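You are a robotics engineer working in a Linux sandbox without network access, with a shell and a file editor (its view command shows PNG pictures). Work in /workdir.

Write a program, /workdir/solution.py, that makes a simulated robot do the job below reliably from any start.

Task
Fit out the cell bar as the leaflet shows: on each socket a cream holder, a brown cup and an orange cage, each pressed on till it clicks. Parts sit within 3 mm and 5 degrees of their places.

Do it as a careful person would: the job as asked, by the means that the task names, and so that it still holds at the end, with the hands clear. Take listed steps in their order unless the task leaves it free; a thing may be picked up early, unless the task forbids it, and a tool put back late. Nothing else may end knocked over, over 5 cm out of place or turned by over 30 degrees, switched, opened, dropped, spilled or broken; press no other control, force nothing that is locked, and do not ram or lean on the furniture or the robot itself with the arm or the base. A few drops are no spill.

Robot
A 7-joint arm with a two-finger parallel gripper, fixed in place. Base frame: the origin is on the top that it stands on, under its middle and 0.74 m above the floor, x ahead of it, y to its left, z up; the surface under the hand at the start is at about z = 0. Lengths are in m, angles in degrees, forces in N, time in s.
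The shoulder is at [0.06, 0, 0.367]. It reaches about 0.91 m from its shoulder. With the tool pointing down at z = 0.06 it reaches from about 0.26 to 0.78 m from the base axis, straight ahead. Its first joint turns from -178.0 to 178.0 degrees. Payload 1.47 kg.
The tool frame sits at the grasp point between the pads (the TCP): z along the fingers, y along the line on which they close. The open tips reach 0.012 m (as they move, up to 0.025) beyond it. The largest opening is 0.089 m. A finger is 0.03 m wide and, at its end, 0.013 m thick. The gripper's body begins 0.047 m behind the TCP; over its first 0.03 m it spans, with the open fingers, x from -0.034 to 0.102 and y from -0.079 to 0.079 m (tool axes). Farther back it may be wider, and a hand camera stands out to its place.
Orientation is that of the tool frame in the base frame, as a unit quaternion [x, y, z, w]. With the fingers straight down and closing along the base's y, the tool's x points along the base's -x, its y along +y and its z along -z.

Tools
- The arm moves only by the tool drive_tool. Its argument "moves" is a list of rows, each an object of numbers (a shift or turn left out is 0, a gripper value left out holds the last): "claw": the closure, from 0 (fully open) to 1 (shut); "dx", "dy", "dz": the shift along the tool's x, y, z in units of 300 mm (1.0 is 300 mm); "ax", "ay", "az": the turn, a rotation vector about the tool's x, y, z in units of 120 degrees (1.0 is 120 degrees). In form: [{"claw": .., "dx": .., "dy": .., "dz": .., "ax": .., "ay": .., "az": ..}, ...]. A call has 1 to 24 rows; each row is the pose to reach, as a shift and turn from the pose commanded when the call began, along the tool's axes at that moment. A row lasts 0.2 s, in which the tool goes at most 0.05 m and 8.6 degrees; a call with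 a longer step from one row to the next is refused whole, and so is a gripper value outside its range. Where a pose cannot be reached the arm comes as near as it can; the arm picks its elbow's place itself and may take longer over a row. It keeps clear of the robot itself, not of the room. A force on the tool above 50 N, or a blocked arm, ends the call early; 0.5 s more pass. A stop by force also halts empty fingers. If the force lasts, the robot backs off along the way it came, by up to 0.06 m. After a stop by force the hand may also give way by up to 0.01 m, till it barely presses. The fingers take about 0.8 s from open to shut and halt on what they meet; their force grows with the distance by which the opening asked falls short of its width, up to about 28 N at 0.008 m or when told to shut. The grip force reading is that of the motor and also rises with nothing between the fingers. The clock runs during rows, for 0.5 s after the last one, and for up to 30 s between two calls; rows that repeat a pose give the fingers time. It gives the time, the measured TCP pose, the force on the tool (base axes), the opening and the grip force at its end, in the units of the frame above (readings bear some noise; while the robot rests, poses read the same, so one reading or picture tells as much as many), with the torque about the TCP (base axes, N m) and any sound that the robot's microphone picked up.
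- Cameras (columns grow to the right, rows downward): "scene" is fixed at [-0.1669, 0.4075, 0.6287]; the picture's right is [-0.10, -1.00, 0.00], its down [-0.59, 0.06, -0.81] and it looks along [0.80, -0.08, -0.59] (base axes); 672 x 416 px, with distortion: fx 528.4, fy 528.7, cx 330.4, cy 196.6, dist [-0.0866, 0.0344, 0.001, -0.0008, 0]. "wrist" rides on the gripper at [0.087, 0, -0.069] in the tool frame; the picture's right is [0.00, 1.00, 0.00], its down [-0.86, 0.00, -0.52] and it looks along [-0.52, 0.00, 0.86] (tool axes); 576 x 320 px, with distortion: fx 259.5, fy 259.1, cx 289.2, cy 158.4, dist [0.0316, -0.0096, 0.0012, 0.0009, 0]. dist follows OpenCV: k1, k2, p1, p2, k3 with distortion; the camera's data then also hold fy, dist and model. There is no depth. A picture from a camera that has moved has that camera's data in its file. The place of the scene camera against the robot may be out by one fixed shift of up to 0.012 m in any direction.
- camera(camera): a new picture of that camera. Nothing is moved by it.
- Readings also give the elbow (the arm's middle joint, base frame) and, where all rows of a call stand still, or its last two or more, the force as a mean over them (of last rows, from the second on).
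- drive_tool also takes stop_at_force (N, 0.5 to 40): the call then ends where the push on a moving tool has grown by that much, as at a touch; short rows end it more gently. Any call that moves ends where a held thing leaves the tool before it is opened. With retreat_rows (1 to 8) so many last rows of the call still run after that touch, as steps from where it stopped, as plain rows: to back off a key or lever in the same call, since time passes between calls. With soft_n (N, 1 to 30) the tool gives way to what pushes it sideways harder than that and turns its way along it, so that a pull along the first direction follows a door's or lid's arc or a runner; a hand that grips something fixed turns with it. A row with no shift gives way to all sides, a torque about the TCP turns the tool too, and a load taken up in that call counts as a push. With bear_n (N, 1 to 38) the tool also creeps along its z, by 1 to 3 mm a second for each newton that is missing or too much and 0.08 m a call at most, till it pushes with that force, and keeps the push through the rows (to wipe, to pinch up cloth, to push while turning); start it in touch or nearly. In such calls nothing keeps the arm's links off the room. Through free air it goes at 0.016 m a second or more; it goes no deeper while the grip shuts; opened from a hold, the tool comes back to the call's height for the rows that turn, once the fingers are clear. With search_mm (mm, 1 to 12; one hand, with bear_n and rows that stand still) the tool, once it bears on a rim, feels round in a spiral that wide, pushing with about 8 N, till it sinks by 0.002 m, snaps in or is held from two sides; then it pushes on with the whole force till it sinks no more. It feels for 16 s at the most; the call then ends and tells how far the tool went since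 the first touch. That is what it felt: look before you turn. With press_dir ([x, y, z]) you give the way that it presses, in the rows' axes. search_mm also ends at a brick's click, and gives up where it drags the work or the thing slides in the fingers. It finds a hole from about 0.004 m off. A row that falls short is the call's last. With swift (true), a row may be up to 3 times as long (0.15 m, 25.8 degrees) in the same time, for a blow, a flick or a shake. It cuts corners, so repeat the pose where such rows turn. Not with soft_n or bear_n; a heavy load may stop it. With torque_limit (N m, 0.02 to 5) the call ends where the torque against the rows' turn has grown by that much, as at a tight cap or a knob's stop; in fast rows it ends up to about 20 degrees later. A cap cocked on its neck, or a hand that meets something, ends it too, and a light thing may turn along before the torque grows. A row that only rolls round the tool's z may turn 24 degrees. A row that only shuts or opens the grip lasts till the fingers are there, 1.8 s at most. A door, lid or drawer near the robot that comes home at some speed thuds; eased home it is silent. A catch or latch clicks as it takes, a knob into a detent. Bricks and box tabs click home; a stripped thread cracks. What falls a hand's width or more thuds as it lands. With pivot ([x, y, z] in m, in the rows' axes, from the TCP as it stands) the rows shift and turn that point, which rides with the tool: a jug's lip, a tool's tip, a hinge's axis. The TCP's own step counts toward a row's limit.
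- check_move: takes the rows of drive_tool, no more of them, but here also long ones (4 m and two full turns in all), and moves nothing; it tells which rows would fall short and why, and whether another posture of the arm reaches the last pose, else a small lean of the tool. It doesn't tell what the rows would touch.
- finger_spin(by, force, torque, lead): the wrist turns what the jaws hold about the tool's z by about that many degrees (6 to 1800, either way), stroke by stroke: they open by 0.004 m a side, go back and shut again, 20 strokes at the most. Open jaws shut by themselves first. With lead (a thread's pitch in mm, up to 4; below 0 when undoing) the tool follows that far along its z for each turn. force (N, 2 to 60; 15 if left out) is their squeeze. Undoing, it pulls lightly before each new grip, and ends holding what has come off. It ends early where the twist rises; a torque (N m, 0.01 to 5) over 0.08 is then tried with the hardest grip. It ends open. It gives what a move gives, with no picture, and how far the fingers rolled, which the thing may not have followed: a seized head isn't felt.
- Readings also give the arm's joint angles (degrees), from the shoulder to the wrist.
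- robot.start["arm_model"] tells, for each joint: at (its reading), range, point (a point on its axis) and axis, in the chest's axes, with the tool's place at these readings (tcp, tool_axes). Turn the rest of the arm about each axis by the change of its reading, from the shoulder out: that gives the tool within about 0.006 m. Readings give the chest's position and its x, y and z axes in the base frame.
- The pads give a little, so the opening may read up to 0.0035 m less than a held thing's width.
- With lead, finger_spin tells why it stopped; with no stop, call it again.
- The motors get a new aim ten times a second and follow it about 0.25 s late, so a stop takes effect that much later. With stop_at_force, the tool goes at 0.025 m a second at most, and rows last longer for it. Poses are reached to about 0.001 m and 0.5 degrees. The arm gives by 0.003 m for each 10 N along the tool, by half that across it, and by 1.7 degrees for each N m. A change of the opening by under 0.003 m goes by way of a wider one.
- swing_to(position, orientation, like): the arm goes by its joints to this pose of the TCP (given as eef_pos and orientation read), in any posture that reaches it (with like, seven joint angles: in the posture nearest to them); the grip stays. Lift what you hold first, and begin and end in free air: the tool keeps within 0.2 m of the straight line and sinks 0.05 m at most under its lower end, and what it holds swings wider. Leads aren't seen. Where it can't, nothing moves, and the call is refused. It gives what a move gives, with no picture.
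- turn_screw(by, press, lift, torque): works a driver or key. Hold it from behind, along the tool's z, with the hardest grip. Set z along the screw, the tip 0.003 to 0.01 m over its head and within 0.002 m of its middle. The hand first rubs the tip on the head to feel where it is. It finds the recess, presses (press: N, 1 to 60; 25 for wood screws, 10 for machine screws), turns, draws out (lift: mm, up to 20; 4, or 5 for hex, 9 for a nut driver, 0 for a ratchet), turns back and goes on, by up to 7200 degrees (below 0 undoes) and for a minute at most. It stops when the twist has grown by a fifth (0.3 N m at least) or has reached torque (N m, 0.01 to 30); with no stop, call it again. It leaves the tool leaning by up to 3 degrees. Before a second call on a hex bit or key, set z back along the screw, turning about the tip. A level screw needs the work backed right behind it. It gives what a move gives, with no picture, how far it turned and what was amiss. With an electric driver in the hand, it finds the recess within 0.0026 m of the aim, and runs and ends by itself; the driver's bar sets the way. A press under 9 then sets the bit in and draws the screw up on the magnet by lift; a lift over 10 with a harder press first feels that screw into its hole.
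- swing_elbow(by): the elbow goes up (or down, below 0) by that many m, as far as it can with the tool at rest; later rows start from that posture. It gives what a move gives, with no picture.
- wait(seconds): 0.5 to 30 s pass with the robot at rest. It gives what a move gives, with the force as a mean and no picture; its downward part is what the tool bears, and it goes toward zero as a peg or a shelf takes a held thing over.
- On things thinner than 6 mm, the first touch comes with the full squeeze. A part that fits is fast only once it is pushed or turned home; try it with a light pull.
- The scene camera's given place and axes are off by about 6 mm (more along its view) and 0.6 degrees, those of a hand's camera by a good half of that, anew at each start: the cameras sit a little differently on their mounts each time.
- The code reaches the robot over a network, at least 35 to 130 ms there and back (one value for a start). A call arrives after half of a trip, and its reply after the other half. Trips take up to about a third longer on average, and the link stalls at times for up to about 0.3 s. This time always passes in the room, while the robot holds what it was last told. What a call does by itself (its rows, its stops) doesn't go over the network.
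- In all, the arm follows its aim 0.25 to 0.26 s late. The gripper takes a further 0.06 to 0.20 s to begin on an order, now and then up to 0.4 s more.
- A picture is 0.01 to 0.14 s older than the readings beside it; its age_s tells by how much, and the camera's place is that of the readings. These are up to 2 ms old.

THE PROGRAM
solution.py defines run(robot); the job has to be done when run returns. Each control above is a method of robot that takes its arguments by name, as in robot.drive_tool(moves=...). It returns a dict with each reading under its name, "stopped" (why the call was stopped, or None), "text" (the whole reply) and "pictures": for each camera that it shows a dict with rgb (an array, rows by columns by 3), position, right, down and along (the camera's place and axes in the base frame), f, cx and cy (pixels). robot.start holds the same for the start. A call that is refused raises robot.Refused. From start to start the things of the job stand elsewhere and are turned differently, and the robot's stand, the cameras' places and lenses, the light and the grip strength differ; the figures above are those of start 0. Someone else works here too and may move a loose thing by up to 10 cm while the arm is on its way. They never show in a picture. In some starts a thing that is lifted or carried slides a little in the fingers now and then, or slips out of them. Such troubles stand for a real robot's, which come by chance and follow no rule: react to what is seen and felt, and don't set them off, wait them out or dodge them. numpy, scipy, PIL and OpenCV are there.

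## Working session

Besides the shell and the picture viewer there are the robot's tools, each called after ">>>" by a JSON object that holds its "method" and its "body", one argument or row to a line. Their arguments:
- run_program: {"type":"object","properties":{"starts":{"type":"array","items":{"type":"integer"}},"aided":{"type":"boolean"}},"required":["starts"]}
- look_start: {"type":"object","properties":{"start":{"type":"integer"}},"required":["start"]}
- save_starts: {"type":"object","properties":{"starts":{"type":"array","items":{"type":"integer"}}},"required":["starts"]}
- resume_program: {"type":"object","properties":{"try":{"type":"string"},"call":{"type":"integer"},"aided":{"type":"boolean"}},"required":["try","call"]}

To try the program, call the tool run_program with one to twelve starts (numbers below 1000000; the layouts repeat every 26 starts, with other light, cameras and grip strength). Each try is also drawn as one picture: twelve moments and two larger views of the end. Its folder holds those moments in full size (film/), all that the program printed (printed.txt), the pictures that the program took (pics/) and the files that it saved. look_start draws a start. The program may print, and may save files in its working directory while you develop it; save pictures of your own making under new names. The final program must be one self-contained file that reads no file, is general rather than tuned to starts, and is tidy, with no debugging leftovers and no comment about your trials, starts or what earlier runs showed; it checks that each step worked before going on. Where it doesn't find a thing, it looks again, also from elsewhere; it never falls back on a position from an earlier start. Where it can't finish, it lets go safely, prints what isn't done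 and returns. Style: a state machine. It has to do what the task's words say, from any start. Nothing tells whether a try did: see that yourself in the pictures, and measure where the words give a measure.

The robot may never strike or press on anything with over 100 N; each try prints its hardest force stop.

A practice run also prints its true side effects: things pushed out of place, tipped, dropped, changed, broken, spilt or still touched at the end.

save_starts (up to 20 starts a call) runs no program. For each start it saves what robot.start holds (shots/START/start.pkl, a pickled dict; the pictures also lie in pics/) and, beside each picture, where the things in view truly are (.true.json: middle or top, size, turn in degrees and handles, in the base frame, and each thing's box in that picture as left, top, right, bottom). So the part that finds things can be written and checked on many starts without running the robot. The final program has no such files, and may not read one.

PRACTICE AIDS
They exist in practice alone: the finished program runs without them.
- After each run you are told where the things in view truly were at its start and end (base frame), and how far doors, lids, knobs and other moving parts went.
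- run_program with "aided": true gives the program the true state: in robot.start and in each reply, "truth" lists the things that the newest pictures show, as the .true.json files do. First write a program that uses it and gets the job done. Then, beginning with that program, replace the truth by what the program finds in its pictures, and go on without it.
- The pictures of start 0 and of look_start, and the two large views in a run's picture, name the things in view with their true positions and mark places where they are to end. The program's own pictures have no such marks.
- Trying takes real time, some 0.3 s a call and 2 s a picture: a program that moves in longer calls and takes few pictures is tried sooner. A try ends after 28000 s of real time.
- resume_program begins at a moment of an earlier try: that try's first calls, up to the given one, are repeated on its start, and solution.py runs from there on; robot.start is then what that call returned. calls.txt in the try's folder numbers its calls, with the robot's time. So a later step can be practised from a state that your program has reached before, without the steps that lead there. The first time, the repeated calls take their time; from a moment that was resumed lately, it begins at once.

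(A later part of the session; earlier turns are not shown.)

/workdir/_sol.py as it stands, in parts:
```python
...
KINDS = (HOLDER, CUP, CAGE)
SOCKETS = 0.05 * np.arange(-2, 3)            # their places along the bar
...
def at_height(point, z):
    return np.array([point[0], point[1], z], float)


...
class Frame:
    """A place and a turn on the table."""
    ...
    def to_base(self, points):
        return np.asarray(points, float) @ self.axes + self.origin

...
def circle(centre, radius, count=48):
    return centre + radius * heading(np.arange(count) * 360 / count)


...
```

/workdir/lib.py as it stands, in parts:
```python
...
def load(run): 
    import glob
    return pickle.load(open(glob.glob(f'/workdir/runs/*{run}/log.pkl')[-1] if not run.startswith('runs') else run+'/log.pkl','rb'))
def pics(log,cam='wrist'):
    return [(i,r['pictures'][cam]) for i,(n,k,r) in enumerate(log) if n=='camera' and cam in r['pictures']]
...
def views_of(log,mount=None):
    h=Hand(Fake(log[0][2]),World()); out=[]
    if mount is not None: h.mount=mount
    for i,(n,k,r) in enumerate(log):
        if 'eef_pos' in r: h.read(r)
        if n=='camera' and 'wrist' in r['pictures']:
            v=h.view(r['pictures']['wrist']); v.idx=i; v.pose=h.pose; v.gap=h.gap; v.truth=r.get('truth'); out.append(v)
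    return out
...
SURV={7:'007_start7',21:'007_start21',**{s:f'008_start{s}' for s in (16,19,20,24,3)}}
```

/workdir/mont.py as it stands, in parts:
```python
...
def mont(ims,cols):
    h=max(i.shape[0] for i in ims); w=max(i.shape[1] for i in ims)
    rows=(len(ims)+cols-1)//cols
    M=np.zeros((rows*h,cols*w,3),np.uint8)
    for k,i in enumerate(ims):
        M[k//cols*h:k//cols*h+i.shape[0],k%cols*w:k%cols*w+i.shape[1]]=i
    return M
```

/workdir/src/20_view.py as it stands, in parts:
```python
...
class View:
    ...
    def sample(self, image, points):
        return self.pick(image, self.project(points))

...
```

```bash
cd /workdir && ls && cat src/10_head.py src/20_view.py
```

```text
S0.npy
_sol.py
ba0.py
ba1.py
cal.pkl
cal0.npy
exp
lib.py
mont.py
pics
runs
shots
solution.py
src
start0
t1.py
t2.py
t3.py
t4.py
t5.py
v
vis0.py
"""Fits out a queen cell bar: five holders, then five cups, then five cages.

Lengths are in metres and angles in degrees, in the robot's base frame.
"""
from dataclasses import dataclass, field

import cv2
import numpy as np
from scipy.optimize import least_squares
from scipy.spatial.transform import Rotation

UP = np.array([0.0, 0.0, 1.0])


@dataclass(frozen=True)
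class Kind:
    """A sort of part: a body of revolution that stands on its foot."""
    name: str
    radius: float
    height: float
    rings: tuple      # (height, radius) of the circles that span its outline
    meets: float      # height of its foot where it first meets what it goes on
    seat: float       # height of its foot when it is home
    grip: float       # height of the fingertips over its foot


HOLDER = Kind("holder", 0.0094, 0.016, ((0, 0.0094), (0.016, 0.0094)), 0.043, 0.036, 0.004)
CUP = Kind("cup", 0.006, 0.015, ((0, 0.004), (0.0055, 0.006), (0.015, 0.006)), 0.052, 0.0465, 0.0075)
CAGE = Kind("cage", 0.0134, 0.068, ((0, 0.013), (0.068, 0.0134)), 0.0615, 0.0305, 0.044)
KINDS = (HOLDER, CUP, CAGE)

SOCKETS = 0.05 * np.arange(-2, 3)            # their places along the bar
SOCKET_RINGS = ((0.028, 0.0135), (0.0305, 0.0135), (0.036, 0.010), (0.043, 0.005))
BOARD = (0.17, 0.035, 0.016)                 # half length, half width, top
STRIP = (0.144, 0.014, 0.028)
CLAMPS = (0.166, 0.014, 0.034)
LEAFLET = (0.21, 0.195, 0.265)               # half width, depth, top
LEAFLET_LEAN = np.radians(30)
STAND = ((-0.14, -0.13, 0.0), (0.14, 0.21, 0.10))
FULL_GAP = 0.089


def heading(angle):
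    """The level unit vector at this angle from the base's x."""
    a = np.radians(angle)
    return np.stack([np.cos(a), np.sin(a), np.zeros_like(a)], -1)


def bearing(vector):
    return np.degrees(np.arctan2(vector[..., 1], vector[..., 0]))


def wrap(angle):
    return (angle + 180) % 360 - 180


def at_height(point, z):
    return np.array([point[0], point[1], z], float)


def apart(a, b):
    """The level distance between two points."""
    return float(np.hypot(a[0] - b[0], a[1] - b[1]))


@dataclass
class Frame:
    """A place and a turn on the table."""
    origin: np.ndarray
    angle: float

    @property
    def axes(self):
        return np.array([heading(self.angle), heading(self.angle + 90), UP])

    def to_base(self, points):
        return np.asarray(points, float) @ self.axes + self.origin

    def to_local(self, points):
        return (np.asarray(points, float) - self.origin) @ self.axes.T


# ---------------------------------------------------------------- pictures

class View:
    """A picture with its camera. Colours are log ratios against the green table."""

    def __init__(self, picture, mount=None):
        self.rgb = np.asarray(picture["rgb"], np.float32)
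        self.size = np.array(self.rgb.shape[1::-1])
        self.focal = np.array([picture["f"], picture.get("fy", picture["f"])], float)
        self.centre = np.array([picture["cx"], picture["cy"]], float)
        self.lens = np.array(picture.get("dist", np.zeros(5)), float)
        self.given_eye = np.array(picture["position"], float)
        u, _, vt = np.linalg.svd([picture["right"], picture["down"], picture["along"]])
        self.given_axes = u @ vt
        self.remount(np.zeros(6) if mount is None else mount)

        logs = np.log(cv2.GaussianBlur(self.rgb, (0, 0), 0.6) + 4)
        red, blue = logs[..., 0] - logs[..., 1], logs[..., 2] - logs[..., 1]
        green = (red + blue < -0.2) & (red < 0) & (blue < 0) & (self.rgb[..., 1] > 30)
        if green.sum() < 500:
            green[:] = True
        self.red = red - np.median(red[green])
        self.blue = blue - np.median(blue[green])
        self.light = logs[..., 1] - np.median(logs[..., 1][green])
        self.table = (self.red < 0.12) & (self.red + self.blue < 0.16) & (self.blue > -0.2)
        self.covered = np.zeros(self.rgb.shape[:2], np.uint8)

    def cover(self, points, margin=3):
        """Marks the picture as hidden behind a convex thing."""
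        hull = cv2.convexHull(self.project(points).reshape(-1, 2).round().astype(np.int32))
        cv2.fillConvexPoly(self.covered, hull, 1)
        cv2.polylines(self.covered, [hull], True, 1, 2 * margin)

    def remount(self, mount):
        """Corrects the camera's pose by a shift and a turn along its own axes."""
        self.eye = self.given_eye + mount[:3] @ self.given_axes
        self.axes = Rotation.from_rotvec(mount[3:]).as_matrix() @ self.given_axes

    def project(self, points):
        local = (np.asarray(points) - self.eye) @ self.axes.T
        depth = np.maximum(local[..., 2], 1e-4)
        x, y = np.clip(local[..., 0] / depth, -1.7, 1.7), np.clip(local[..., 1] / depth, -1.7, 1.7)
        k1, k2, p1, p2, k3 = self.lens
        r2 = x * x + y * y
        gain = 1 + r2 * (k1 + r2 * (k2 + r2 * k3))
        bent = np.stack([x * gain + 2 * p1 * x * y + p2 * (r2 + 2 * x * x),
                         y * gain + 2 * p2 * x * y + p1 * (r2 + 2 * y * y)], -1)
        return bent * self.focal + self.centre

    def onto_plane(self, pixels, z):
        """The points at height z that these pixels show."""
        matrix = np.array([[self.focal[0], 0, self.centre[0]], [0, self.focal[1], self.centre[1]], [0, 0, 1]])
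        flat = cv2.undistortPoints(np.asarray(pixels, float).reshape(-1, 1, 2), matrix, self.lens)[:, 0]
        rays = np.c_[flat, np.ones(len(flat))] @ self.axes
        return self.eye + rays * ((z - self.eye[2]) / np.minimum(rays[:, 2], -1e-3))[:, None]

    def inside(self, pixels, margin=0):
        return np.all((pixels >= margin) & (pixels <= self.size - 1 - margin), axis=-1)

    def pick(self, image, pixels, order=cv2.INTER_LINEAR):
        """The image's values at these pixels; nan where they are hidden or outside."""
        grid = pixels.astype(np.float32).reshape(-1, pixels.shape[-2], 2)
        values = cv2.remap(np.asarray(image, np.float32), grid, None, order, borderMode=cv2.BORDER_REPLICATE)
        hidden = cv2.remap(self.covered, grid, None, cv2.INTER_NEAREST, borderValue=1)
        return np.where(hidden, np.nan, values).reshape(pixels.shape[:-1])

    def sample(self, image, points):
        return self.pick(image, self.project(points))

    def pixel_size(self, point):
        return float((np.asarray(point) - self.eye) @ self.axes[2]) / self.focal[0]

    def wood(self):
        return (self.red > 0.27) & (self.blue > -0.42)

    def paper(self):
        return (self.red > 0.12) & (self.red < 0.36) & (np.abs(self.blue) < 0.13) & (self.light > -0.5)


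def plane_grid(frame, half_x, half_y, step, z):
    x = step * np.arange(-round(half_x / step), round(half_x / step) + 1)
    y = step * np.arange(-round(half_y / step), round(half_y / step) + 1)
    return frame.to_base(np.stack(np.broadcast_arrays(x[None, :], y[:, None], z), -1))


def best_fit(grid, patches, angles):
    """Lays a pattern on maps of a grid; gives the best (score, Frame).

    Each patch is (map, weight, rectangles), a rectangle being (x0, x1, y0, y1).
    """
    step = np.linalg.norm(grid[0, 1] - grid[0, 0])
    grid_angle = bearing(grid[0, 1] - grid[0, 0])
    reach = max(np.hypot(max(-r[0], r[1]), max(-r[2], r[3])) for _, _, rs in patches for r in rs)
    span = plane_grid(Frame(np.zeros(3), 0.0), reach, reach, step, 0.0)
    best = (-np.inf, None)
    for angle in angles:
        x, y, _ = np.moveaxis(Frame(np.zeros(3), angle - grid_angle).to_local(span), -1, 0)
        score = 0
        for values, weight, rectangles in patches:
            kernel = np.any([(x >= a) & (x <= b) & (y >= c) & (y <= d) for a, b, c, d in rectangles], axis=0)
            score = score + weight * cv2.filter2D(np.nan_to_num(values).astype(np.float32), -1,
                                                  kernel / kernel.sum(), borderType=cv2.BORDER_CONSTANT)
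        peak = np.unravel_index(np.argmax(score), score.shape)
        if score[peak] > best[0]:
            best = (float(score[peak]), Frame(at_height(grid[peak], 0), float(angle)))
    return best


def spot_bar(view):
    """The bar's rough place: a long brown board with table all round it."""
    grid = plane_grid(Frame(np.array([0.2, 0.0, 0.0]), 0.0), 0.7, 0.85, 0.005, BOARD[2])
    wood, table = view.sample(view.wood(), grid), view.sample(view.table, grid)
    length, width, _ = BOARD
    body = [(-length, length, -width, width)]
    around = [(-length, length, width + 0.02, width + 0.04), (-length, length, -width - 0.04, -width - 0.02)]
    ends = [(length + 0.005, length + 0.035, -width, width), (-length - 0.035, -length - 0.005, -width, width)]
    score, frame = best_fit(grid, [(wood, 0.55, body), (table, 0.3, around), (table, 0.15, ends)],
                            np.arange(0, 180, 3))
    return frame if score > 0.72 else None


def spot_leaflet(views, bar):
    """The leaflet's foot: a straight edge with table before it and paper behind (+y)."""
    grid = plane_grid(bar, 0.45, 0.5, 0.005, 0.0)
    table = np.max([np.nan_to_num(v.sample(v.table, grid)) for v in views], axis=0)
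    paper = np.max([np.nan_to_num(v.sample(v.paper(), grid)) for v in views], axis=0) * (1 - table)
    half = LEAFLET[0]
    sides = [(half, half + 0.04, 0, 0.025), (-half - 0.04, -half, 0, 0.025)]
    patches = [(paper, 0.55, [(-half, half, 0, 0.04)]), (table, 0.35, [(-half, half, -0.03, 0)]), (table, 0.1, sides)]
    _, frame = best_fit(grid, patches, np.arange(0, 360, 4))
    score, frame = best_fit(grid, patches, frame.angle + np.arange(-3, 4))
    return frame if score > 0.6 else None


def find_sockets(view, rough):
    """The bar's place to a few millimetres: five dark discs on a pale strip."""
    grid = plane_grid(rough, 0.23, 0.09, 0.002, STRIP[2])
    light = np.clip(view.sample(view.light, grid), -0.6, 0.4)
    table = view.sample(view.table, grid)
    discs = [(x - 0.01, x + 0.01, -0.01, 0.01) for x in SOCKETS]
    between = [(x + 0.017, x + 0.033, -0.012, 0.012) for x in np.r_[SOCKETS[0] - 0.05, SOCKETS]]
    flanks = [(-0.14, 0.14, 0.018, 0.028), (-0.14, 0.14, -0.028, -0.018)]
    board = [(-BOARD[0], BOARD[0], -0.025, 0.025)]
    patches = [(light, 1, between), (light, -0.6, discs), (light, -0.4, flanks), (table, -1, board)]
    score, frame = best_fit(grid, patches, rough.angle + np.arange(-6, 6.1, 0.75))
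    return frame if score > 0.3 else None
```

```bash
cd /workdir && cat src/30_arm.py src/40_world.py src/45_edges.py
```

```text
# ---------------------------------------------------------------- the arm's shape and reach

def tool_axes(yaw, tilt):
    """Fingers down, the camera towards `yaw`, leaning by `tilt` (above 0 the camera is on top)."""
    yaw, tilt = np.broadcast_arrays(np.asarray(yaw, float), np.radians(tilt))
    out, sin, cos = heading(yaw), np.sin(tilt)[..., None], np.cos(tilt)[..., None]
    return np.stack([out * cos + UP * sin, heading(yaw - 90), out * sin - UP * cos], -1)


def tip_reach(gap):
    """How far the fingertips stand beyond the TCP at this opening."""
    return np.sqrt(0.055 ** 2 - (gap / 2 - 0.009) ** 2) - 0.0305


def box_skin(low, high, step):
    ticks = [np.linspace(a, b, max(2, int(np.ceil((b - a) / step)) + 1)) for a, b in zip(low, high)]
    points = np.stack(np.meshgrid(*ticks, indexing="ij"), -1).reshape(-1, 3)
    return points[np.any(np.isclose(points, low) | np.isclose(points, high), axis=1)]


def finger_points(gap):
    """Points on the two fingers, in the tool's frame."""
    points = []
    for back in (0, 0.008, 0.018, 0.028, 0.038, 0.048, 0.06):
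        thick, wide = min(0.013 + 0.52 * max(back - 0.018, 0), 0.035), 0.0155 if back < 0.04 else 0.02
        points += [(x, side * (gap / 2 + y), tip_reach(gap) - back) for side in (-1, 1)
                   for x in np.linspace(-wide, wide, 5) for y in np.linspace(0, thick, 3)]
    return np.array(points)


PALM = np.vstack([box_skin((-0.036, -0.055, -0.22), (0.036, 0.055, -0.047), 0.022),    # housing
                  box_skin((-0.012, -0.085, -0.10), (0.012, 0.085, -0.047), 0.018),    # knuckles
                  box_skin((-0.062, -0.02, -0.14), (-0.036, 0.02, -0.09), 0.02),       # box at the back
                  box_skin((0.068, -0.017, -0.105), (0.108, 0.017, -0.058), 0.014)])   # camera


class Linkage:
    """The arm's joints, worked on many postures at once."""

    def __init__(self, start):
        model, chest = start["arm_model"], np.array(start["chest position"])
        self.given = np.radians(model["at"])
        self.limits = np.radians(np.array(model["range"]) + [3, -3])
        self.points = np.array(model["point"]) + chest
        self.axes = np.array(model["axis"]) / np.linalg.norm(model["axis"], axis=1, keepdims=True)
        self.tcp = np.array(model["tcp"]) + chest
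        self.tool = np.array(model["tool_axes"]).T
        self.shoulder = self.points[1]

    def forward(self, joints):
        """TCP, tool axes, joint points and joint axes for postures in radians."""
        turn, shift = np.tile(np.eye(3), (len(joints), 1, 1)), np.zeros((len(joints), 3))
        points, axes = [], []
        for point, axis, angle in zip(self.points, self.axes, (joints - self.given).T):
            points.append(turn @ point + shift)
            axes.append(turn @ axis)
            turn = turn @ Rotation.from_rotvec(angle[:, None] * axis).as_matrix()
            shift = points[-1] - turn @ point
        return turn @ self.tcp + shift, turn @ self.tool, np.stack(points, 1), np.stack(axes, 1)

    def solve(self, positions, axes, seeds=None):
        """Elbow-up postures for tool poses, and which poses are in reach."""
        if seeds is None:
            around = bearing(positions - 0.25 * axes[:, :, 2] - self.shoulder)
            seeds = np.tile([0.0, 25, 0, 115, 0, 40, 0], (len(positions), 1))
            seeds[:, 0], seeds[:, 6] = around, wrap(around - bearing(axes[:, :, 1]) - 90)
            seeds = np.radians(seeds)
        joints = np.clip(seeds, *self.limits.T)
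        straight = np.array([0, 0, 4e-5, 0, 2e-6, 0, 0])
        for _ in range(30):
            tcp, tool, points, hinges = self.forward(joints)
            miss = np.c_[positions - tcp, 0.2 * Rotation.from_matrix(axes @ tool.transpose(0, 2, 1)).as_rotvec()]
            slopes = np.concatenate([np.cross(hinges, tcp[:, None] - points), 0.2 * hinges], axis=2)
            normal = slopes @ slopes.transpose(0, 2, 1) + np.diag(straight + 1e-4)
            step = np.linalg.solve(normal, slopes @ miss[..., None] - (straight * joints)[..., None])[..., 0]
            step /= np.maximum(1, np.abs(step).max(axis=1, keepdims=True) / 0.35)
            joints = np.clip(joints + step, *self.limits.T)
            if np.abs(step).max() < 1e-3:
                break
        span = np.linalg.norm(points[:, 5] - self.shoulder, axis=1)
        return joints, (np.linalg.norm(miss, axis=1) < 0.001) & (span < 0.642) & (span > 0.145)

    def forearm(self, joints):
        """Centres of the balls that cover the wrist and the forearm."""
        _, _, points, _ = self.forward(joints)
        share = np.linspace(0, 1, 6)[None, :, None]
        return np.concatenate([points[:, 6:7], points[:, 5:6] * (1 - share) + points[:, 3:4] * share], axis=1)


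# ---------------------------------------------------------------- what stands on the table

@dataclass(eq=False)
class Part:
    """A loose part: the middle of its axis, and the way from its foot to its top."""
    kind: Kind
    centre: np.ndarray
    axis: np.ndarray = field(default_factory=UP.copy)

    @property
    def upright(self):
        return self.axis[2] > 0.9

    def outline(self, count=16):
        """Points round its rings, one row a ring."""
        across = np.cross(self.axis, [0.6, 0.8, 0] if abs(self.axis[2]) > 0.7 else UP)
        across /= np.linalg.norm(across)
        ring = heading(np.arange(count) * 360 / count)[:, :2] @ [across, np.cross(self.axis, across)]
        return np.array([self.centre + (h - self.kind.height / 2) * self.axis + r * ring for h, r in self.kind.rings])

    def distance(self, points):
        return rod_distance(points, self.centre, self.axis, self.kind.radius, self.kind.height / 2)


def standing(kind, foot):
    return Part(kind, np.asarray(foot, float) + UP * kind.height / 2)


def rod_distance(points, centre, axis, radius, half_length):
    offset = points - centre
    along = offset @ axis
    across = np.sqrt(np.maximum(np.einsum("...i,...i", offset, offset) - along ** 2, 0))
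    return np.maximum(across - radius, np.abs(along) - half_length)


def box_distance(points, low, high):
    outside = np.maximum(np.asarray(low) - points, points - np.asarray(high))
    return np.maximum(np.maximum(outside[..., 0], outside[..., 1]), outside[..., 2])


class World:
    """The bar, the leaflet and the parts as last seen."""

    def __init__(self):
        self.bar = None
        self.leaflet = None
        self.leaflet_doubt = 0.03
        self.parts = []
        self.fitted = [0] * len(SOCKETS)      # how many parts each socket carries

    def socket(self, index):
        return self.bar.to_base([SOCKETS[index], 0, 0])

    def fixed_distance(self, points):
        """From the robot's stand, its column and the leaflet."""
        gaps = [box_distance(points, *STAND), rod_distance(points, np.array([0.06, 0, 0.27]), UP, 0.052, 0.17)]
        if self.leaflet:
            x, y, z = np.moveaxis(self.leaflet.to_local(points), -1, 0)
            face = z * np.sin(LEAFLET_LEAN) - y * np.cos(LEAFLET_LEAN)
            gaps.append(np.max([face, np.abs(x) - LEAFLET[0], y - LEAFLET[1], z - LEAFLET[2]], axis=0)
                        - self.leaflet_doubt)
        return np.min(gaps, axis=0)

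    def distance(self, points, skip=None):
        """From everything but the table; `skip` is a part or a socket's index to leave out."""
        gaps = self.fixed_distance(points)
        low = points[..., 2] < 0.14
        points, near = points[low], gaps[low]
        rods = [(p.centre, p.axis, p.kind.radius, p.kind.height / 2) for p in self.parts if p is not skip]
        if self.bar:
            local = self.bar.to_local(points)
            for length, width, top in (BOARD, CLAMPS[:2] + STRIP[2:]):
                near = np.minimum(near, box_distance(local, (-length, -width, -1), (length, width, top)))
            near = np.minimum(near, box_distance(np.abs(local), (STRIP[0] - 0.012, -1, -1), CLAMPS))
            for index, count in enumerate(self.fitted):
                top = KINDS[count - 1].seat + KINDS[count - 1].height if count else SOCKET_RINGS[-1][0]
                if not (isinstance(skip, int) and skip == index):
                    rods.append((self.socket(index), UP, CAGE.radius if count == 3 else 0.011, top))
        for centre, axis, radius, half_length in rods if len(points) else ():
            if np.all(centre[:2] > points[:, :2].min(0) - 0.06) and np.all(centre[:2] < points[:, :2].max(0) + 0.06):
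                near = np.minimum(near, rod_distance(points, centre, axis, radius, half_length))
        gaps[low] = near
        return gaps


# ---------------------------------------------------------------- exact places from edges

@dataclass
class Edges:
    """Points on a thing, and the edge found for each in a picture."""
    view: View
    points: np.ndarray
    pixels: np.ndarray
    normals: np.ndarray

    def misses(self, points):
        return np.sum((self.view.project(points) - self.pixels) * self.normals, axis=1)


def rim(view, points, count=48):
    """Evenly spread points on the outline of a convex thing, with their outward normals in the picture."""
    points = points.reshape(-1, 3)
    pixels = view.project(points)
    order = cv2.convexHull(pixels.astype(np.float32), returnPoints=False)[:, 0]
    order = np.r_[order, order[0]]
    way = np.r_[0, np.cumsum(np.linalg.norm(np.diff(pixels[order], axis=0), axis=1))]
    marks = np.linspace(0, way[-1], count, endpoint=False)
    spread = np.stack([np.interp(marks, way, column) for column in points[order].T], -1)
    pixels = view.project(spread)
    tangents = np.roll(pixels, -1, 0) - np.roll(pixels, 1, 0)
    normals = tangents[:, ::-1] * [1, -1] / (np.linalg.norm(tangents, axis=1, keepdims=True) + 1e-9)
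    return spread, normals * np.sign(np.sum(normals * (pixels - pixels.mean(0))))


def trace(view, image, points, normals, reach, least_fall):
    """Looks along each normal, `reach` pixels either way, for where the image falls most steeply."""
    offsets = np.arange(-reach - 0.5, reach + 0.51, 0.25)
    start = view.project(points)
    fall = -np.gradient(view.pick(image, start[:, None] + offsets[:, None] * normals[:, None], cv2.INTER_CUBIC), axis=1) * 4
    fall = cv2.GaussianBlur(fall, (5, 1), 1.2)
    seen = ~np.isnan(fall).any(axis=1)
    peak = np.argmax(np.nan_to_num(fall), axis=1)
    rows, peak_in = np.arange(len(peak)), np.clip(peak, 1, len(offsets) - 2)
    before, top, after = (fall[rows, peak_in + k] for k in (-1, 0, 1))
    good = seen & (peak == peak_in) & (top > least_fall)
    exact = offsets[peak_in] + 0.125 * (before - after) / np.minimum(before - 2 * top + after, -1e-9)
    return Edges(view, points[good], (start + exact[:, None] * normals)[good], normals[good])


def circle(centre, radius, count=48):
    return centre + radius * heading(np.arange(count) * 360 / count)


def socket_edges(view, bar, index, reach):
    """A bare socket's outline, where the pale strip lies behind it."""
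    foot = bar.to_base([SOCKETS[index], 0, 0])
    points, normals = rim(view, np.array([circle(foot + z * UP, r) for z, r in SOCKET_RINGS]))
    behind = bar.to_local(view.onto_plane(view.project(points), STRIP[2]))
    keep = (np.abs(behind[:, 1]) < 0.0115) & (points[:, 2] < 0.032)
    return trace(view, -np.exp(view.light), points[keep], normals[keep], reach, 0.08) if keep.any() else None


def part_edges(view, part, reach):
    """The edges that show a part best: a standing holder's bright top, else its coloured outline."""
    if part.kind is HOLDER and abs(part.axis[2]) > 0.9:
        top = circle(part.centre + UP * HOLDER.height / 2, HOLDER.radius)
        return trace(view, np.exp(view.light), *rim(view, top), reach, 0.06)
    return trace(view, np.minimum(view.red, 0.3 if part.kind is HOLDER else 0.9), *rim(view, part.outline(32)), reach, 0.025)


def calibrate(views, bar, parts, mount):
    """Finds the camera's true mounting together with the bar's and the parts' places.

    `parts` are standing parts. Gives the mounting, the bar and the edges' median miss in pixels.
    """
    for reach in (4, 2.5, 1.5):
        sockets = [e for v in views for k in range(len(SOCKETS)) if (e := socket_edges(v, bar, k, reach))]
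        marks = [(k, part_edges(v, p, reach)) for v in views for k, p in enumerate(parts)]
        marks = [(k, e) for k, e in marks if len(e.points) > 24]

        def misses(x, bar=bar, sockets=sockets, marks=marks):
            for view in views:
                view.remount(x[:6])
            moved = Frame(bar.origin + at_height(x[6:8], 0), bar.angle + np.degrees(x[8]))
            out = [e.misses(moved.to_base(bar.to_local(e.points))) - x[9] for e in sockets]
            out += [e.misses(e.points + at_height(x[13 + 2 * k:], 0)) - x[10 + KINDS.index(parts[k].kind)] for k, e in marks]
            return np.concatenate(out + [x[:3] / 0.01, x[3:6] / 0.01, x[9:13], x[13:] / 0.02])

        fit = least_squares(misses, np.r_[mount, np.zeros(7 + 2 * len(parts))], loss="cauchy", f_scale=0.15 * reach,
                            x_scale=np.r_[[1e-3] * 3, [3e-3] * 3, 1e-3, 1e-3, 1e-2, [1] * 4, [1e-3] * 2 * len(parts)], max_nfev=25)
        x, mount = fit.x, fit.x[:6]
        miss = float(np.median(np.abs(misses(x))))
        bar = Frame(bar.origin + at_height(x[6:8], 0), bar.angle + np.degrees(x[8]))
        for k, part in enumerate(parts):
            part.centre = part.centre + at_height(x[13 + 2 * k:], 0)
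    return mount, bar, miss
```

```bash
cd /workdir && cat src/50_hand.py exp/e5.py exp/rec.py lib.py mont.py; ls runs exp; nproc; free -g
```

```text
# ---------------------------------------------------------------- moving the hand

class Trouble(Exception):
    """A step did not work out."""


@dataclass
class Pose:
    position: np.ndarray
    axes: np.ndarray
    joints: np.ndarray = None


class Hand:
    """Drives the robot and keeps track of the measured and the commanded pose."""

    def __init__(self, robot, world):
        self.robot, self.world = robot, world
        self.linkage = Linkage(robot.start)
        self.read(robot.start)
        self.aim = self.pose
        self.mount = np.zeros(6)
        self.load = None                      # the held part, in the tool's frame
        wrist = robot.start["pictures"]["wrist"]
        self.eye = (np.array(wrist["position"]) - self.pose.position) @ self.pose.axes
        self.gaze = np.array(wrist["along"]) @ self.pose.axes

    def read(self, reply):
        self.pose = Pose(np.array(reply["eef_pos"], float), Rotation.from_quat(reply["orientation"]).as_matrix(),
                         np.radians(reply["joint angles"]))
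        self.gap = reply["finger_gap"]
        self.reply = reply
        return reply

    def look(self):
        return self.view(self.robot.camera(camera="wrist")["pictures"]["wrist"])

    def view(self, picture):
        """A wrist picture with the fingers marked as hiding what lies behind them."""
        view = View(picture, self.mount)
        fingers = finger_points(self.gap)
        for side in (fingers[:, 1] > 0, fingers[:, 1] <= 0):
            view.cover(self.pose.position + fingers[side] @ self.pose.axes.T, 2 if self.mount.any() else 12)
        return view

    def drive(self, rows, **options):
        try:
            return self.read(self.robot.drive_tool(moves=rows, **options))
        except self.robot.Refused as refusal:
            raise Trouble(f"a move was refused: {refusal}") from None

    def set_gap(self, gap):
        return self.drive([{"claw": float(np.clip(1 - gap / FULL_GAP, 0, 1))}])

    def line(self, position, step=0.04, **options):
        """A straight move that keeps the hand's turn; False if it was stopped on the way."""
        shift = (position - self.aim.position) @ self.aim.axes
        count = int(np.clip(np.ceil(np.linalg.norm(shift) / step), 1, 23))
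        rows = [dict(zip(("dx", "dy", "dz"), (shift * min(k / count, 1) / 0.3).tolist())) for k in range(1, count + 2)]
        stopped = self.drive(rows, **options)["stopped"]
        self.aim = Pose(self.pose.position if stopped else np.array(position), self.aim.axes)
        return not stopped

    def swing(self, pose):
        try:
            self.read(self.robot.swing_to(position=pose.position.tolist(),
                                          orientation=Rotation.from_matrix(pose.axes).as_quat().tolist(),
                                          like=np.degrees(pose.joints).tolist()))
        except self.robot.Refused as refusal:
            raise Trouble(f"a swing was refused: {refusal}") from None
        if self.reply["stopped"]:
            self.aim = self.pose
            raise Trouble(f"a swing was stopped: {self.reply['stopped']}")
        self.aim = pose

    def room(self, positions, axes, gap, load=None, skip=None, joints=None):
        """The least distance of the hand, its load and the forearm from things, for each pose."""
        fingers = finger_points(gap)
        body = np.vstack([PALM, fingers] + ([] if load is None else list(load.outline(8))))
        points = positions[:, None] + body @ axes.transpose(0, 2, 1)
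        room = np.minimum(self.world.distance(points, skip).min(axis=1), points[:, :len(PALM), 2].min(axis=1))
        if joints is not None:
            balls = self.linkage.forearm(joints)
            room = np.minimum(room, np.minimum(self.world.distance(balls), balls[..., 2]).min(axis=1) - 0.05)
        return room

    def swing_room(self, start, end):
        """The least room on a swing between two postures; near its ends less is asked."""
        share = np.linspace(0, 1, 4 + int(np.degrees(np.abs(end - start) * [1, 1, 1, 1, 0.5, 0.5, 0.3]).max() / 2))
        joints = start + share[:, None] * (end - start)
        positions, axes, _, _ = self.linkage.forward(joints)
        room = self.room(positions, axes, self.gap, self.load, joints=joints)
        lowest = positions[:, 2].min() - min(positions[0, 2], positions[-1, 2])
        return -1.0 if lowest < -0.04 else float(np.min(room[1:-1] - np.minimum(0.012, min(room[0], room[-1]) - 0.003)))

    def travel(self, goal):
        """Swings to a pose, by way of a higher one if the direct way is not clear."""
        here = self.pose
        if self.swing_room(here.joints, goal.joints) < 0:
            self.swing(self.way_round(here, goal))
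        self.swing(goal)

    def way_round(self, here, goal):
        yaws = bearing(self.linkage.forward(np.linspace(here.joints, goal.joints, 3))[1][:, :, 1]) + 90
        places = [here.position, (here.position + goal.position) / 2, goal.position, self.world.bar.origin]
        options = [(at_height(place, z), yaw) for z in (0.15, 0.2, 0.26, 0.33) for place in places for yaw in yaws]
        positions, axes = np.array([o[0] for o in options]), tool_axes([o[1] for o in options], 0)
        joints, reached = self.linkage.solve(positions, axes)
        for k in np.flatnonzero(reached & (self.room(positions, axes, self.gap, self.load, joints=joints) > 0.015)):
            if self.swing_room(here.joints, joints[k]) >= 0 and self.swing_room(joints[k], goal.joints) >= 0:
                return Pose(positions[k], axes[k], joints[k])
        raise Trouble("no clear way for the arm")

    def vantage(self, target, distance, yaw, spread=40):
        """A free pose from which the camera looks at `target`, turned about as `yaw` asks."""
        turns, tilts = (a.ravel() for a in np.meshgrid(np.arange(-spread, spread + 1, 10), (20, 10, 30, 0, 40, -10)))
        axes = tool_axes(yaw + turns, tilts)
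        positions = target - axes @ (self.eye + distance * self.gaze)
        joints, reached = self.linkage.solve(positions, axes)
        free = reached & (self.room(positions, axes, self.gap, self.load, joints=joints) > 0.02)
        if not free.any():
            return None
        cost = np.abs(turns) + 1.5 * np.abs(tilts - 20) + 0.3 * np.degrees(np.abs(joints[:, 2]) + 0.3 * np.abs(joints[:, 4]))
        best = np.argmin(np.where(free, cost, np.inf))
        return Pose(positions[best], axes[best], joints[best])


def run(robot):
    w = World(); h = Hand(robot, w)
    v = View(robot.start['pictures']['scene'])
    w.bar = spot_bar(v); w.leaflet = spot_leaflet([v], w.bar)
    h.line(at_height(h.pose.position, max(h.pose.position[2], .34)))
    out = bearing(w.bar.origin - h.linkage.shoulder); ax = w.bar.angle if abs(wrap(w.bar.angle - out)) < 90 else w.bar.angle + 180
    sgn = 1 if h.pose.joints[6] < 0 else -1
    views = [(0, .42, sgn * a) for a in (160, 90, 0, -90)] + [(-.1, .24, -90 * sgn), (.1, .24, -90 * sgn), (.1, .24, 90 * sgn), (-.1, .24, 90 * sgn)]
    for s, d, yaw in views:
        p = h.vantage(w.bar.origin + heading(ax) * s, d, ax + yaw)
        if p is None: print('no vantage', s, d, yaw); continue
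        try: h.travel(p)
        except Trouble as e: print(e); continue
        dj = np.abs(np.degrees(h.pose.joints - p.joints)).max()
        if dj > 3: print('posture', np.degrees(p.joints).round(), np.degrees(h.pose.joints).round())
        h.look()


import pickle as _pickle, time as _time
class _Recorder:
    def __init__(self, robot):
        self._r = robot; self.start = robot.start; self.Refused = robot.Refused; self.log = [('start', {}, robot.start)]
    def __getattr__(self, name):
        f = getattr(self._r, name)
        def call(**kw):
            try:
                rep = f(**kw)
            except self.Refused as e:
                self.log.append((name, kw, {'refused': str(e)})); raise
            self.log.append((name, kw, rep)); return rep
        return call
_run = run
def run(robot):
    rec = _Recorder(robot); t = _time.time()
    try:
        _run(rec)
    finally:
        _pickle.dump(rec.log, open('log.pkl', 'wb')); print('real %.0f s cpu %.0f s' % (_time.time() - t, _time.process_time()))
import glob
def build(upto='99'):
    return ''.join(open(f).read() for f in sorted(glob.glob('/workdir/src/*.py')) if f.split('/')[-1][:2]<=upto)
open('/workdir/_sol.py','w').write(build())
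from _sol import *
import pickle,json,time,sys,os
from mont import mont
np.set_printoptions(precision=4, suppress=True, linewidth=170)
def load(run): 
    import glob
    return pickle.load(open(glob.glob(f'/workdir/runs/*{run}/log.pkl')[-1] if not run.startswith('runs') else run+'/log.pkl','rb'))
def pics(log,cam='wrist'):
    return [(i,r['pictures'][cam]) for i,(n,k,r) in enumerate(log) if n=='camera' and cam in r['pictures']]
KN={'cup holder':HOLDER,'cell cup':CUP,'queen cage':CAGE}
class Fake:
    Refused=Exception
    def __init__(s,start): s.start=start
def views_of(log,mount=None):
    h=Hand(Fake(log[0][2]),World()); out=[]
    if mount is not None: h.mount=mount
    for i,(n,k,r) in enumerate(log):
        if 'eef_pos' in r: h.read(r)
        if n=='camera' and 'wrist' in r['pictures']:
            v=h.view(r['pictures']['wrist']); v.idx=i; v.pose=h.pose; v.gap=h.gap; v.truth=r.get('truth'); out.append(v)
    return out
def truth_parts(s):
    T=[t for c in ('scene','wrist') for t in json.load(open(f'/workdir/shots/{s%26}/pics/000_{c}.true.json'))['things'] if t['name'] in KN]
    return [Part(KN[n],np.array([*c[:2],KN[n].height/2])) for n,c in {(t['name'],tuple(t['centre'])) for t in T}]
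SURV={7:'007_start7',21:'007_start21',**{s:f'008_start{s}' for s in (16,19,20,24,3)}}
import cv2,pickle,numpy as np,sys
def mont(ims,cols):
    h=max(i.shape[0] for i in ims); w=max(i.shape[1] for i in ims)
    rows=(len(ims)+cols-1)//cols
    M=np.zeros((rows*h,cols*w,3),np.uint8)
    for k,i in enumerate(ims):
        M[k//cols*h:k//cols*h+i.shape[0],k%cols*w:k%cols*w+i.shape[1]]=i
    return M
exp:
base.py
e1.py
e2.py
e3.py
e4.py
e5.py
rec.py

runs:
003_start0
004_start0
005_start0
006_start0
007_start21
007_start7
008_start16
008_start19
008_start20
008_start24
008_start3
008_start5
2
               total        used        free      shared  buff/cache   available
Mem:               3           0           3           0           0           3
Swap:              0           0           0
```

```bash
cd /workdir && cat > t6.py <<'E'
from lib import *
log=load(SURV[19])
ims=[np.asarray(p['rgb']) for i,p in pics(log)]
cv2.imwrite('v/a.png',mont(ims,3)[...,::-1])
E
python t6.py; cat shots/0/pics/000_scene.true.json | head -c 1500
```

```text
{"time_s": 0.0, "things": [{"name": "cup holder", "centre": [0.545, 0.38, 0.008], "size": [0.019, 0.019, 0.016], "yaw": -24.0, "tilt": 0, "foot_top_z": [0.0, 0.016], "box": [299, 233, 309, 246]}, {"name": "cell cup", "centre": [0.585, 0.393, 0.008], "size": [0.012, 0.012, 0.015], "yaw": 147.0, "tilt": 0, "foot_top_z": [0.0, 0.015], "box": [292, 221, 299, 230]}, {"name": "queen cage", "centre": [0.468, 0.134, 0.034], "size": [0.027, 0.027, 0.068], "yaw": 178.0, "tilt": 0, "foot_top_z": [0.0, 0.068], "box": [441, 229, 462, 270]}, {"name": "cup holder", "centre": [0.549, 0.428, 0.008], "size": [0.019, 0.019, 0.016], "yaw": -23.0, "tilt": 0, "foot_top_z": [0.0, 0.016], "box": [271, 233, 283, 246]}, {"name": "cell cup", "centre": [0.586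, 0.333, 0.008], "size": [0.012, 0.012, 0.015], "yaw": -85.0, "tilt": 0, "foot_top_z": [0.0, 0.015], "box": [325, 218, 331, 228]}, {"name": "queen cage", "centre": [0.639, 0.41, 0.034], "size": [0.027, 0.027, 0.068], "yaw": 154.0, "tilt": 0, "foot_top_z": [0.0, 0.068], "box": [277, 179, 293, 215]}, {"name": "cup holder", "centre": [0.708, 0.154, 0.008], "size": [0.019, 0.019, 0.016], "yaw": 67.0, "tilt": 0, "foot_top_z": [0.0, 0.016], "box": [405, 176, 414, 187]}, {"name": "cell cup", "centre": [0.37, 0.38, 0.008], "size": [0.012, 0.012, 0.015], "yaw": -106.0, "tilt": 0, "foot_top_z": [0.0, 0.015], "box": [306, 309, 314, 320]}, {"name": "queen cage", "centre": [0.709, 0.233, 0.034], "size": [0.027, 0.027, 0.068], "yaw": -163.0, "tilt": 0, "foot_top_
```

View /workdir/v/a.png

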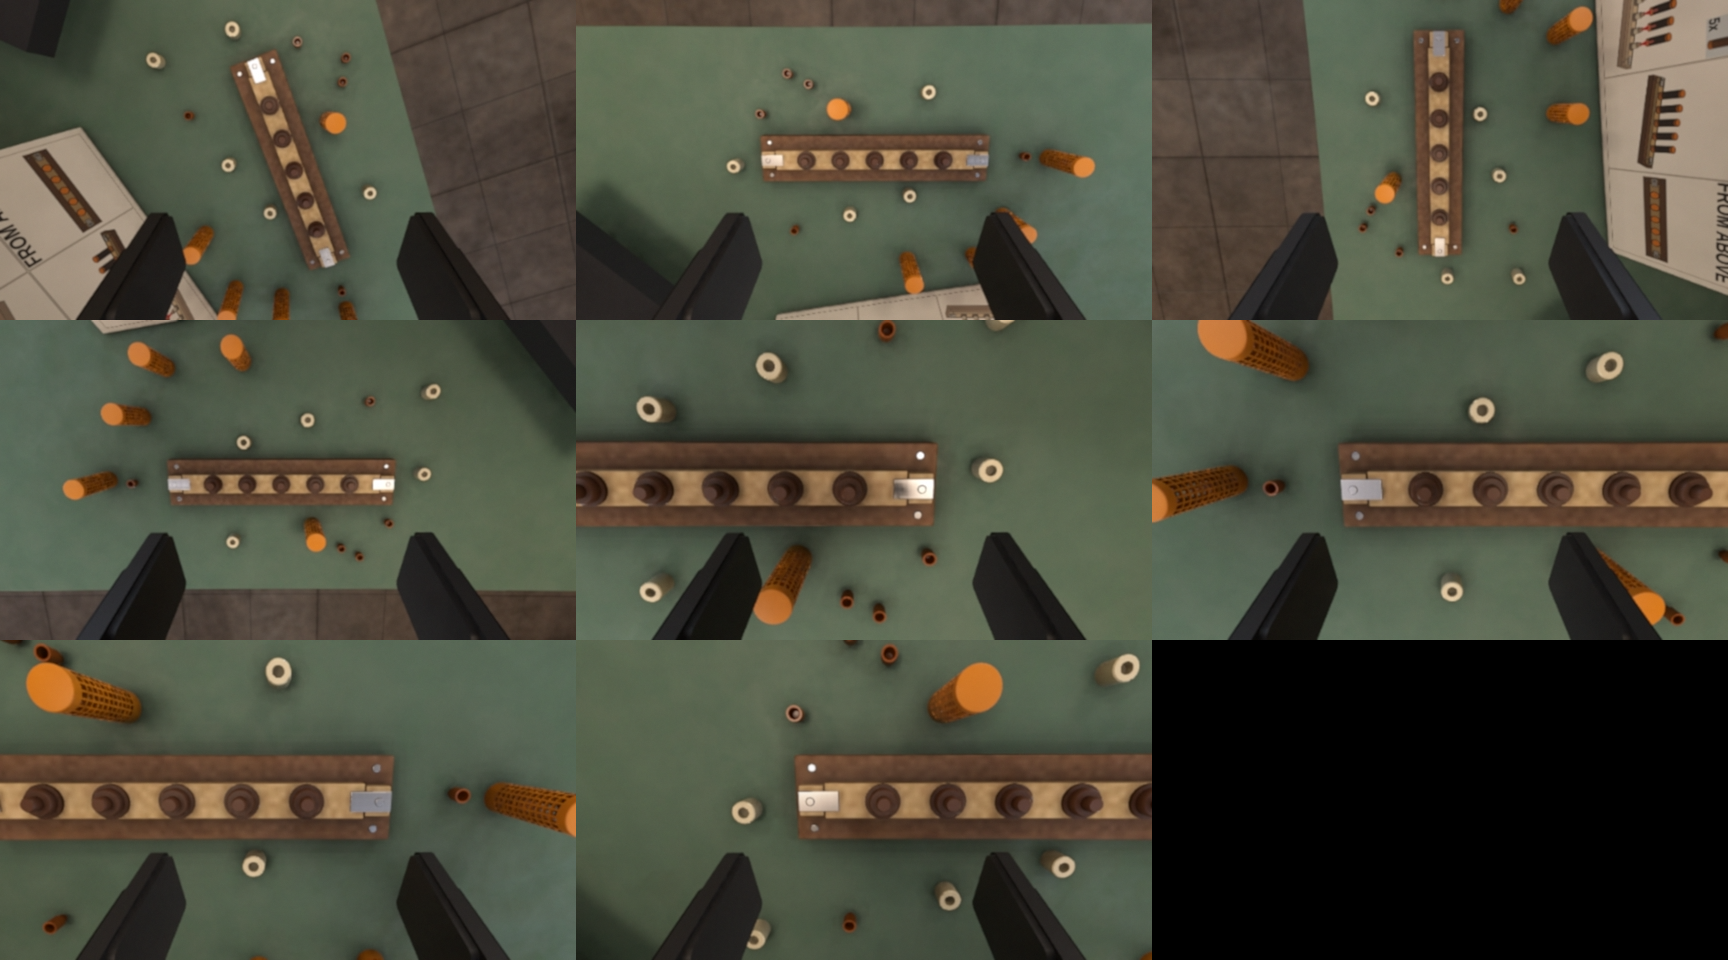

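View /workdir/start0/pics/000_scene.png

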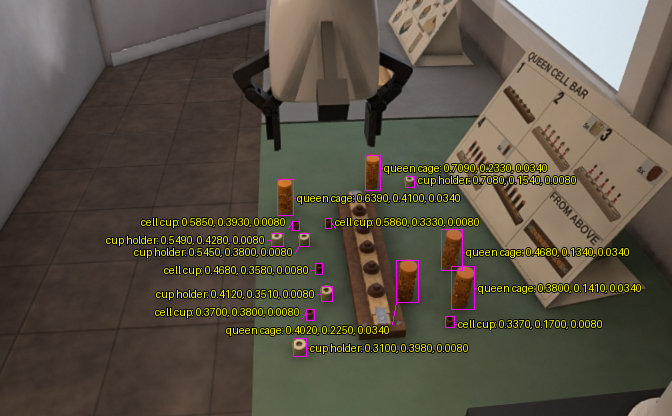

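```bash
cd /workdir && cat > t6.py <<'E'
from lib import *
import matplotlib; matplotlib.use('Agg'); import matplotlib.pyplot as plt
cal=pickle.load(open('cal.pkl','rb'))
print(cal.keys()); 
fig,ax=plt.subplots(2,4,figsize=(20,10))
D={}
for s,run in SURV.items():
    if s not in cal: continue
    mount,(o,a),parts=cal[s]; bar=Frame(o,a)
    for v in views_of(load(run),mount):
        def add(n,pts):
            x=np.stack([v.sample(m,pts[None])[0] for m in (v.red,v.blue,v.light)],-1); D.setdefault(n,[]).append(x[~np.isnan(x).any(1)])
        for k,c in parts:
            k=k if isinstance(k,Kind) else {x.name:x for x in KINDS}[k]
            top=at_height(c,k.height)
            if k.name=='holder': add('holder top',circle(top,.007,8)); add('holder bore',top[None])
            if k.name=='cup': add('cup',circle(at_height(c,.011),.003,6))
            if k.name=='cage': add('cage top',circle(top,.007,6)); add('cage body',np.array([at_height(c,z) for z in (.005,.015,.025)]))
        add('board',bar.to_base([[x,y,.016] for x in (-.1,0,.1) for y in (-.028,.028)]))
        add('strip',bar.to_base([[x,0,.028] for x in (-.075,-.025,.025,.075)]))
        add('socket',bar.to_base([[x,0,.036] for x in SOCKETS]))
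for n,x in D.items():
    x=np.vstack(x); print(n,len(x)); print(np.percentile(x,[1,5,25,50,75,95,99],axis=0).T.round(2))
E
python t6.py
```

```text
Traceback (most recent call last):
  File "/workdir/t6.py", line 2, in <module>
    import matplotlib; matplotlib.use('Agg'); import matplotlib.pyplot as plt
    ^^^^^^^^^^^^^^^^^
ModuleNotFoundError: No module named 'matplotlib'
```

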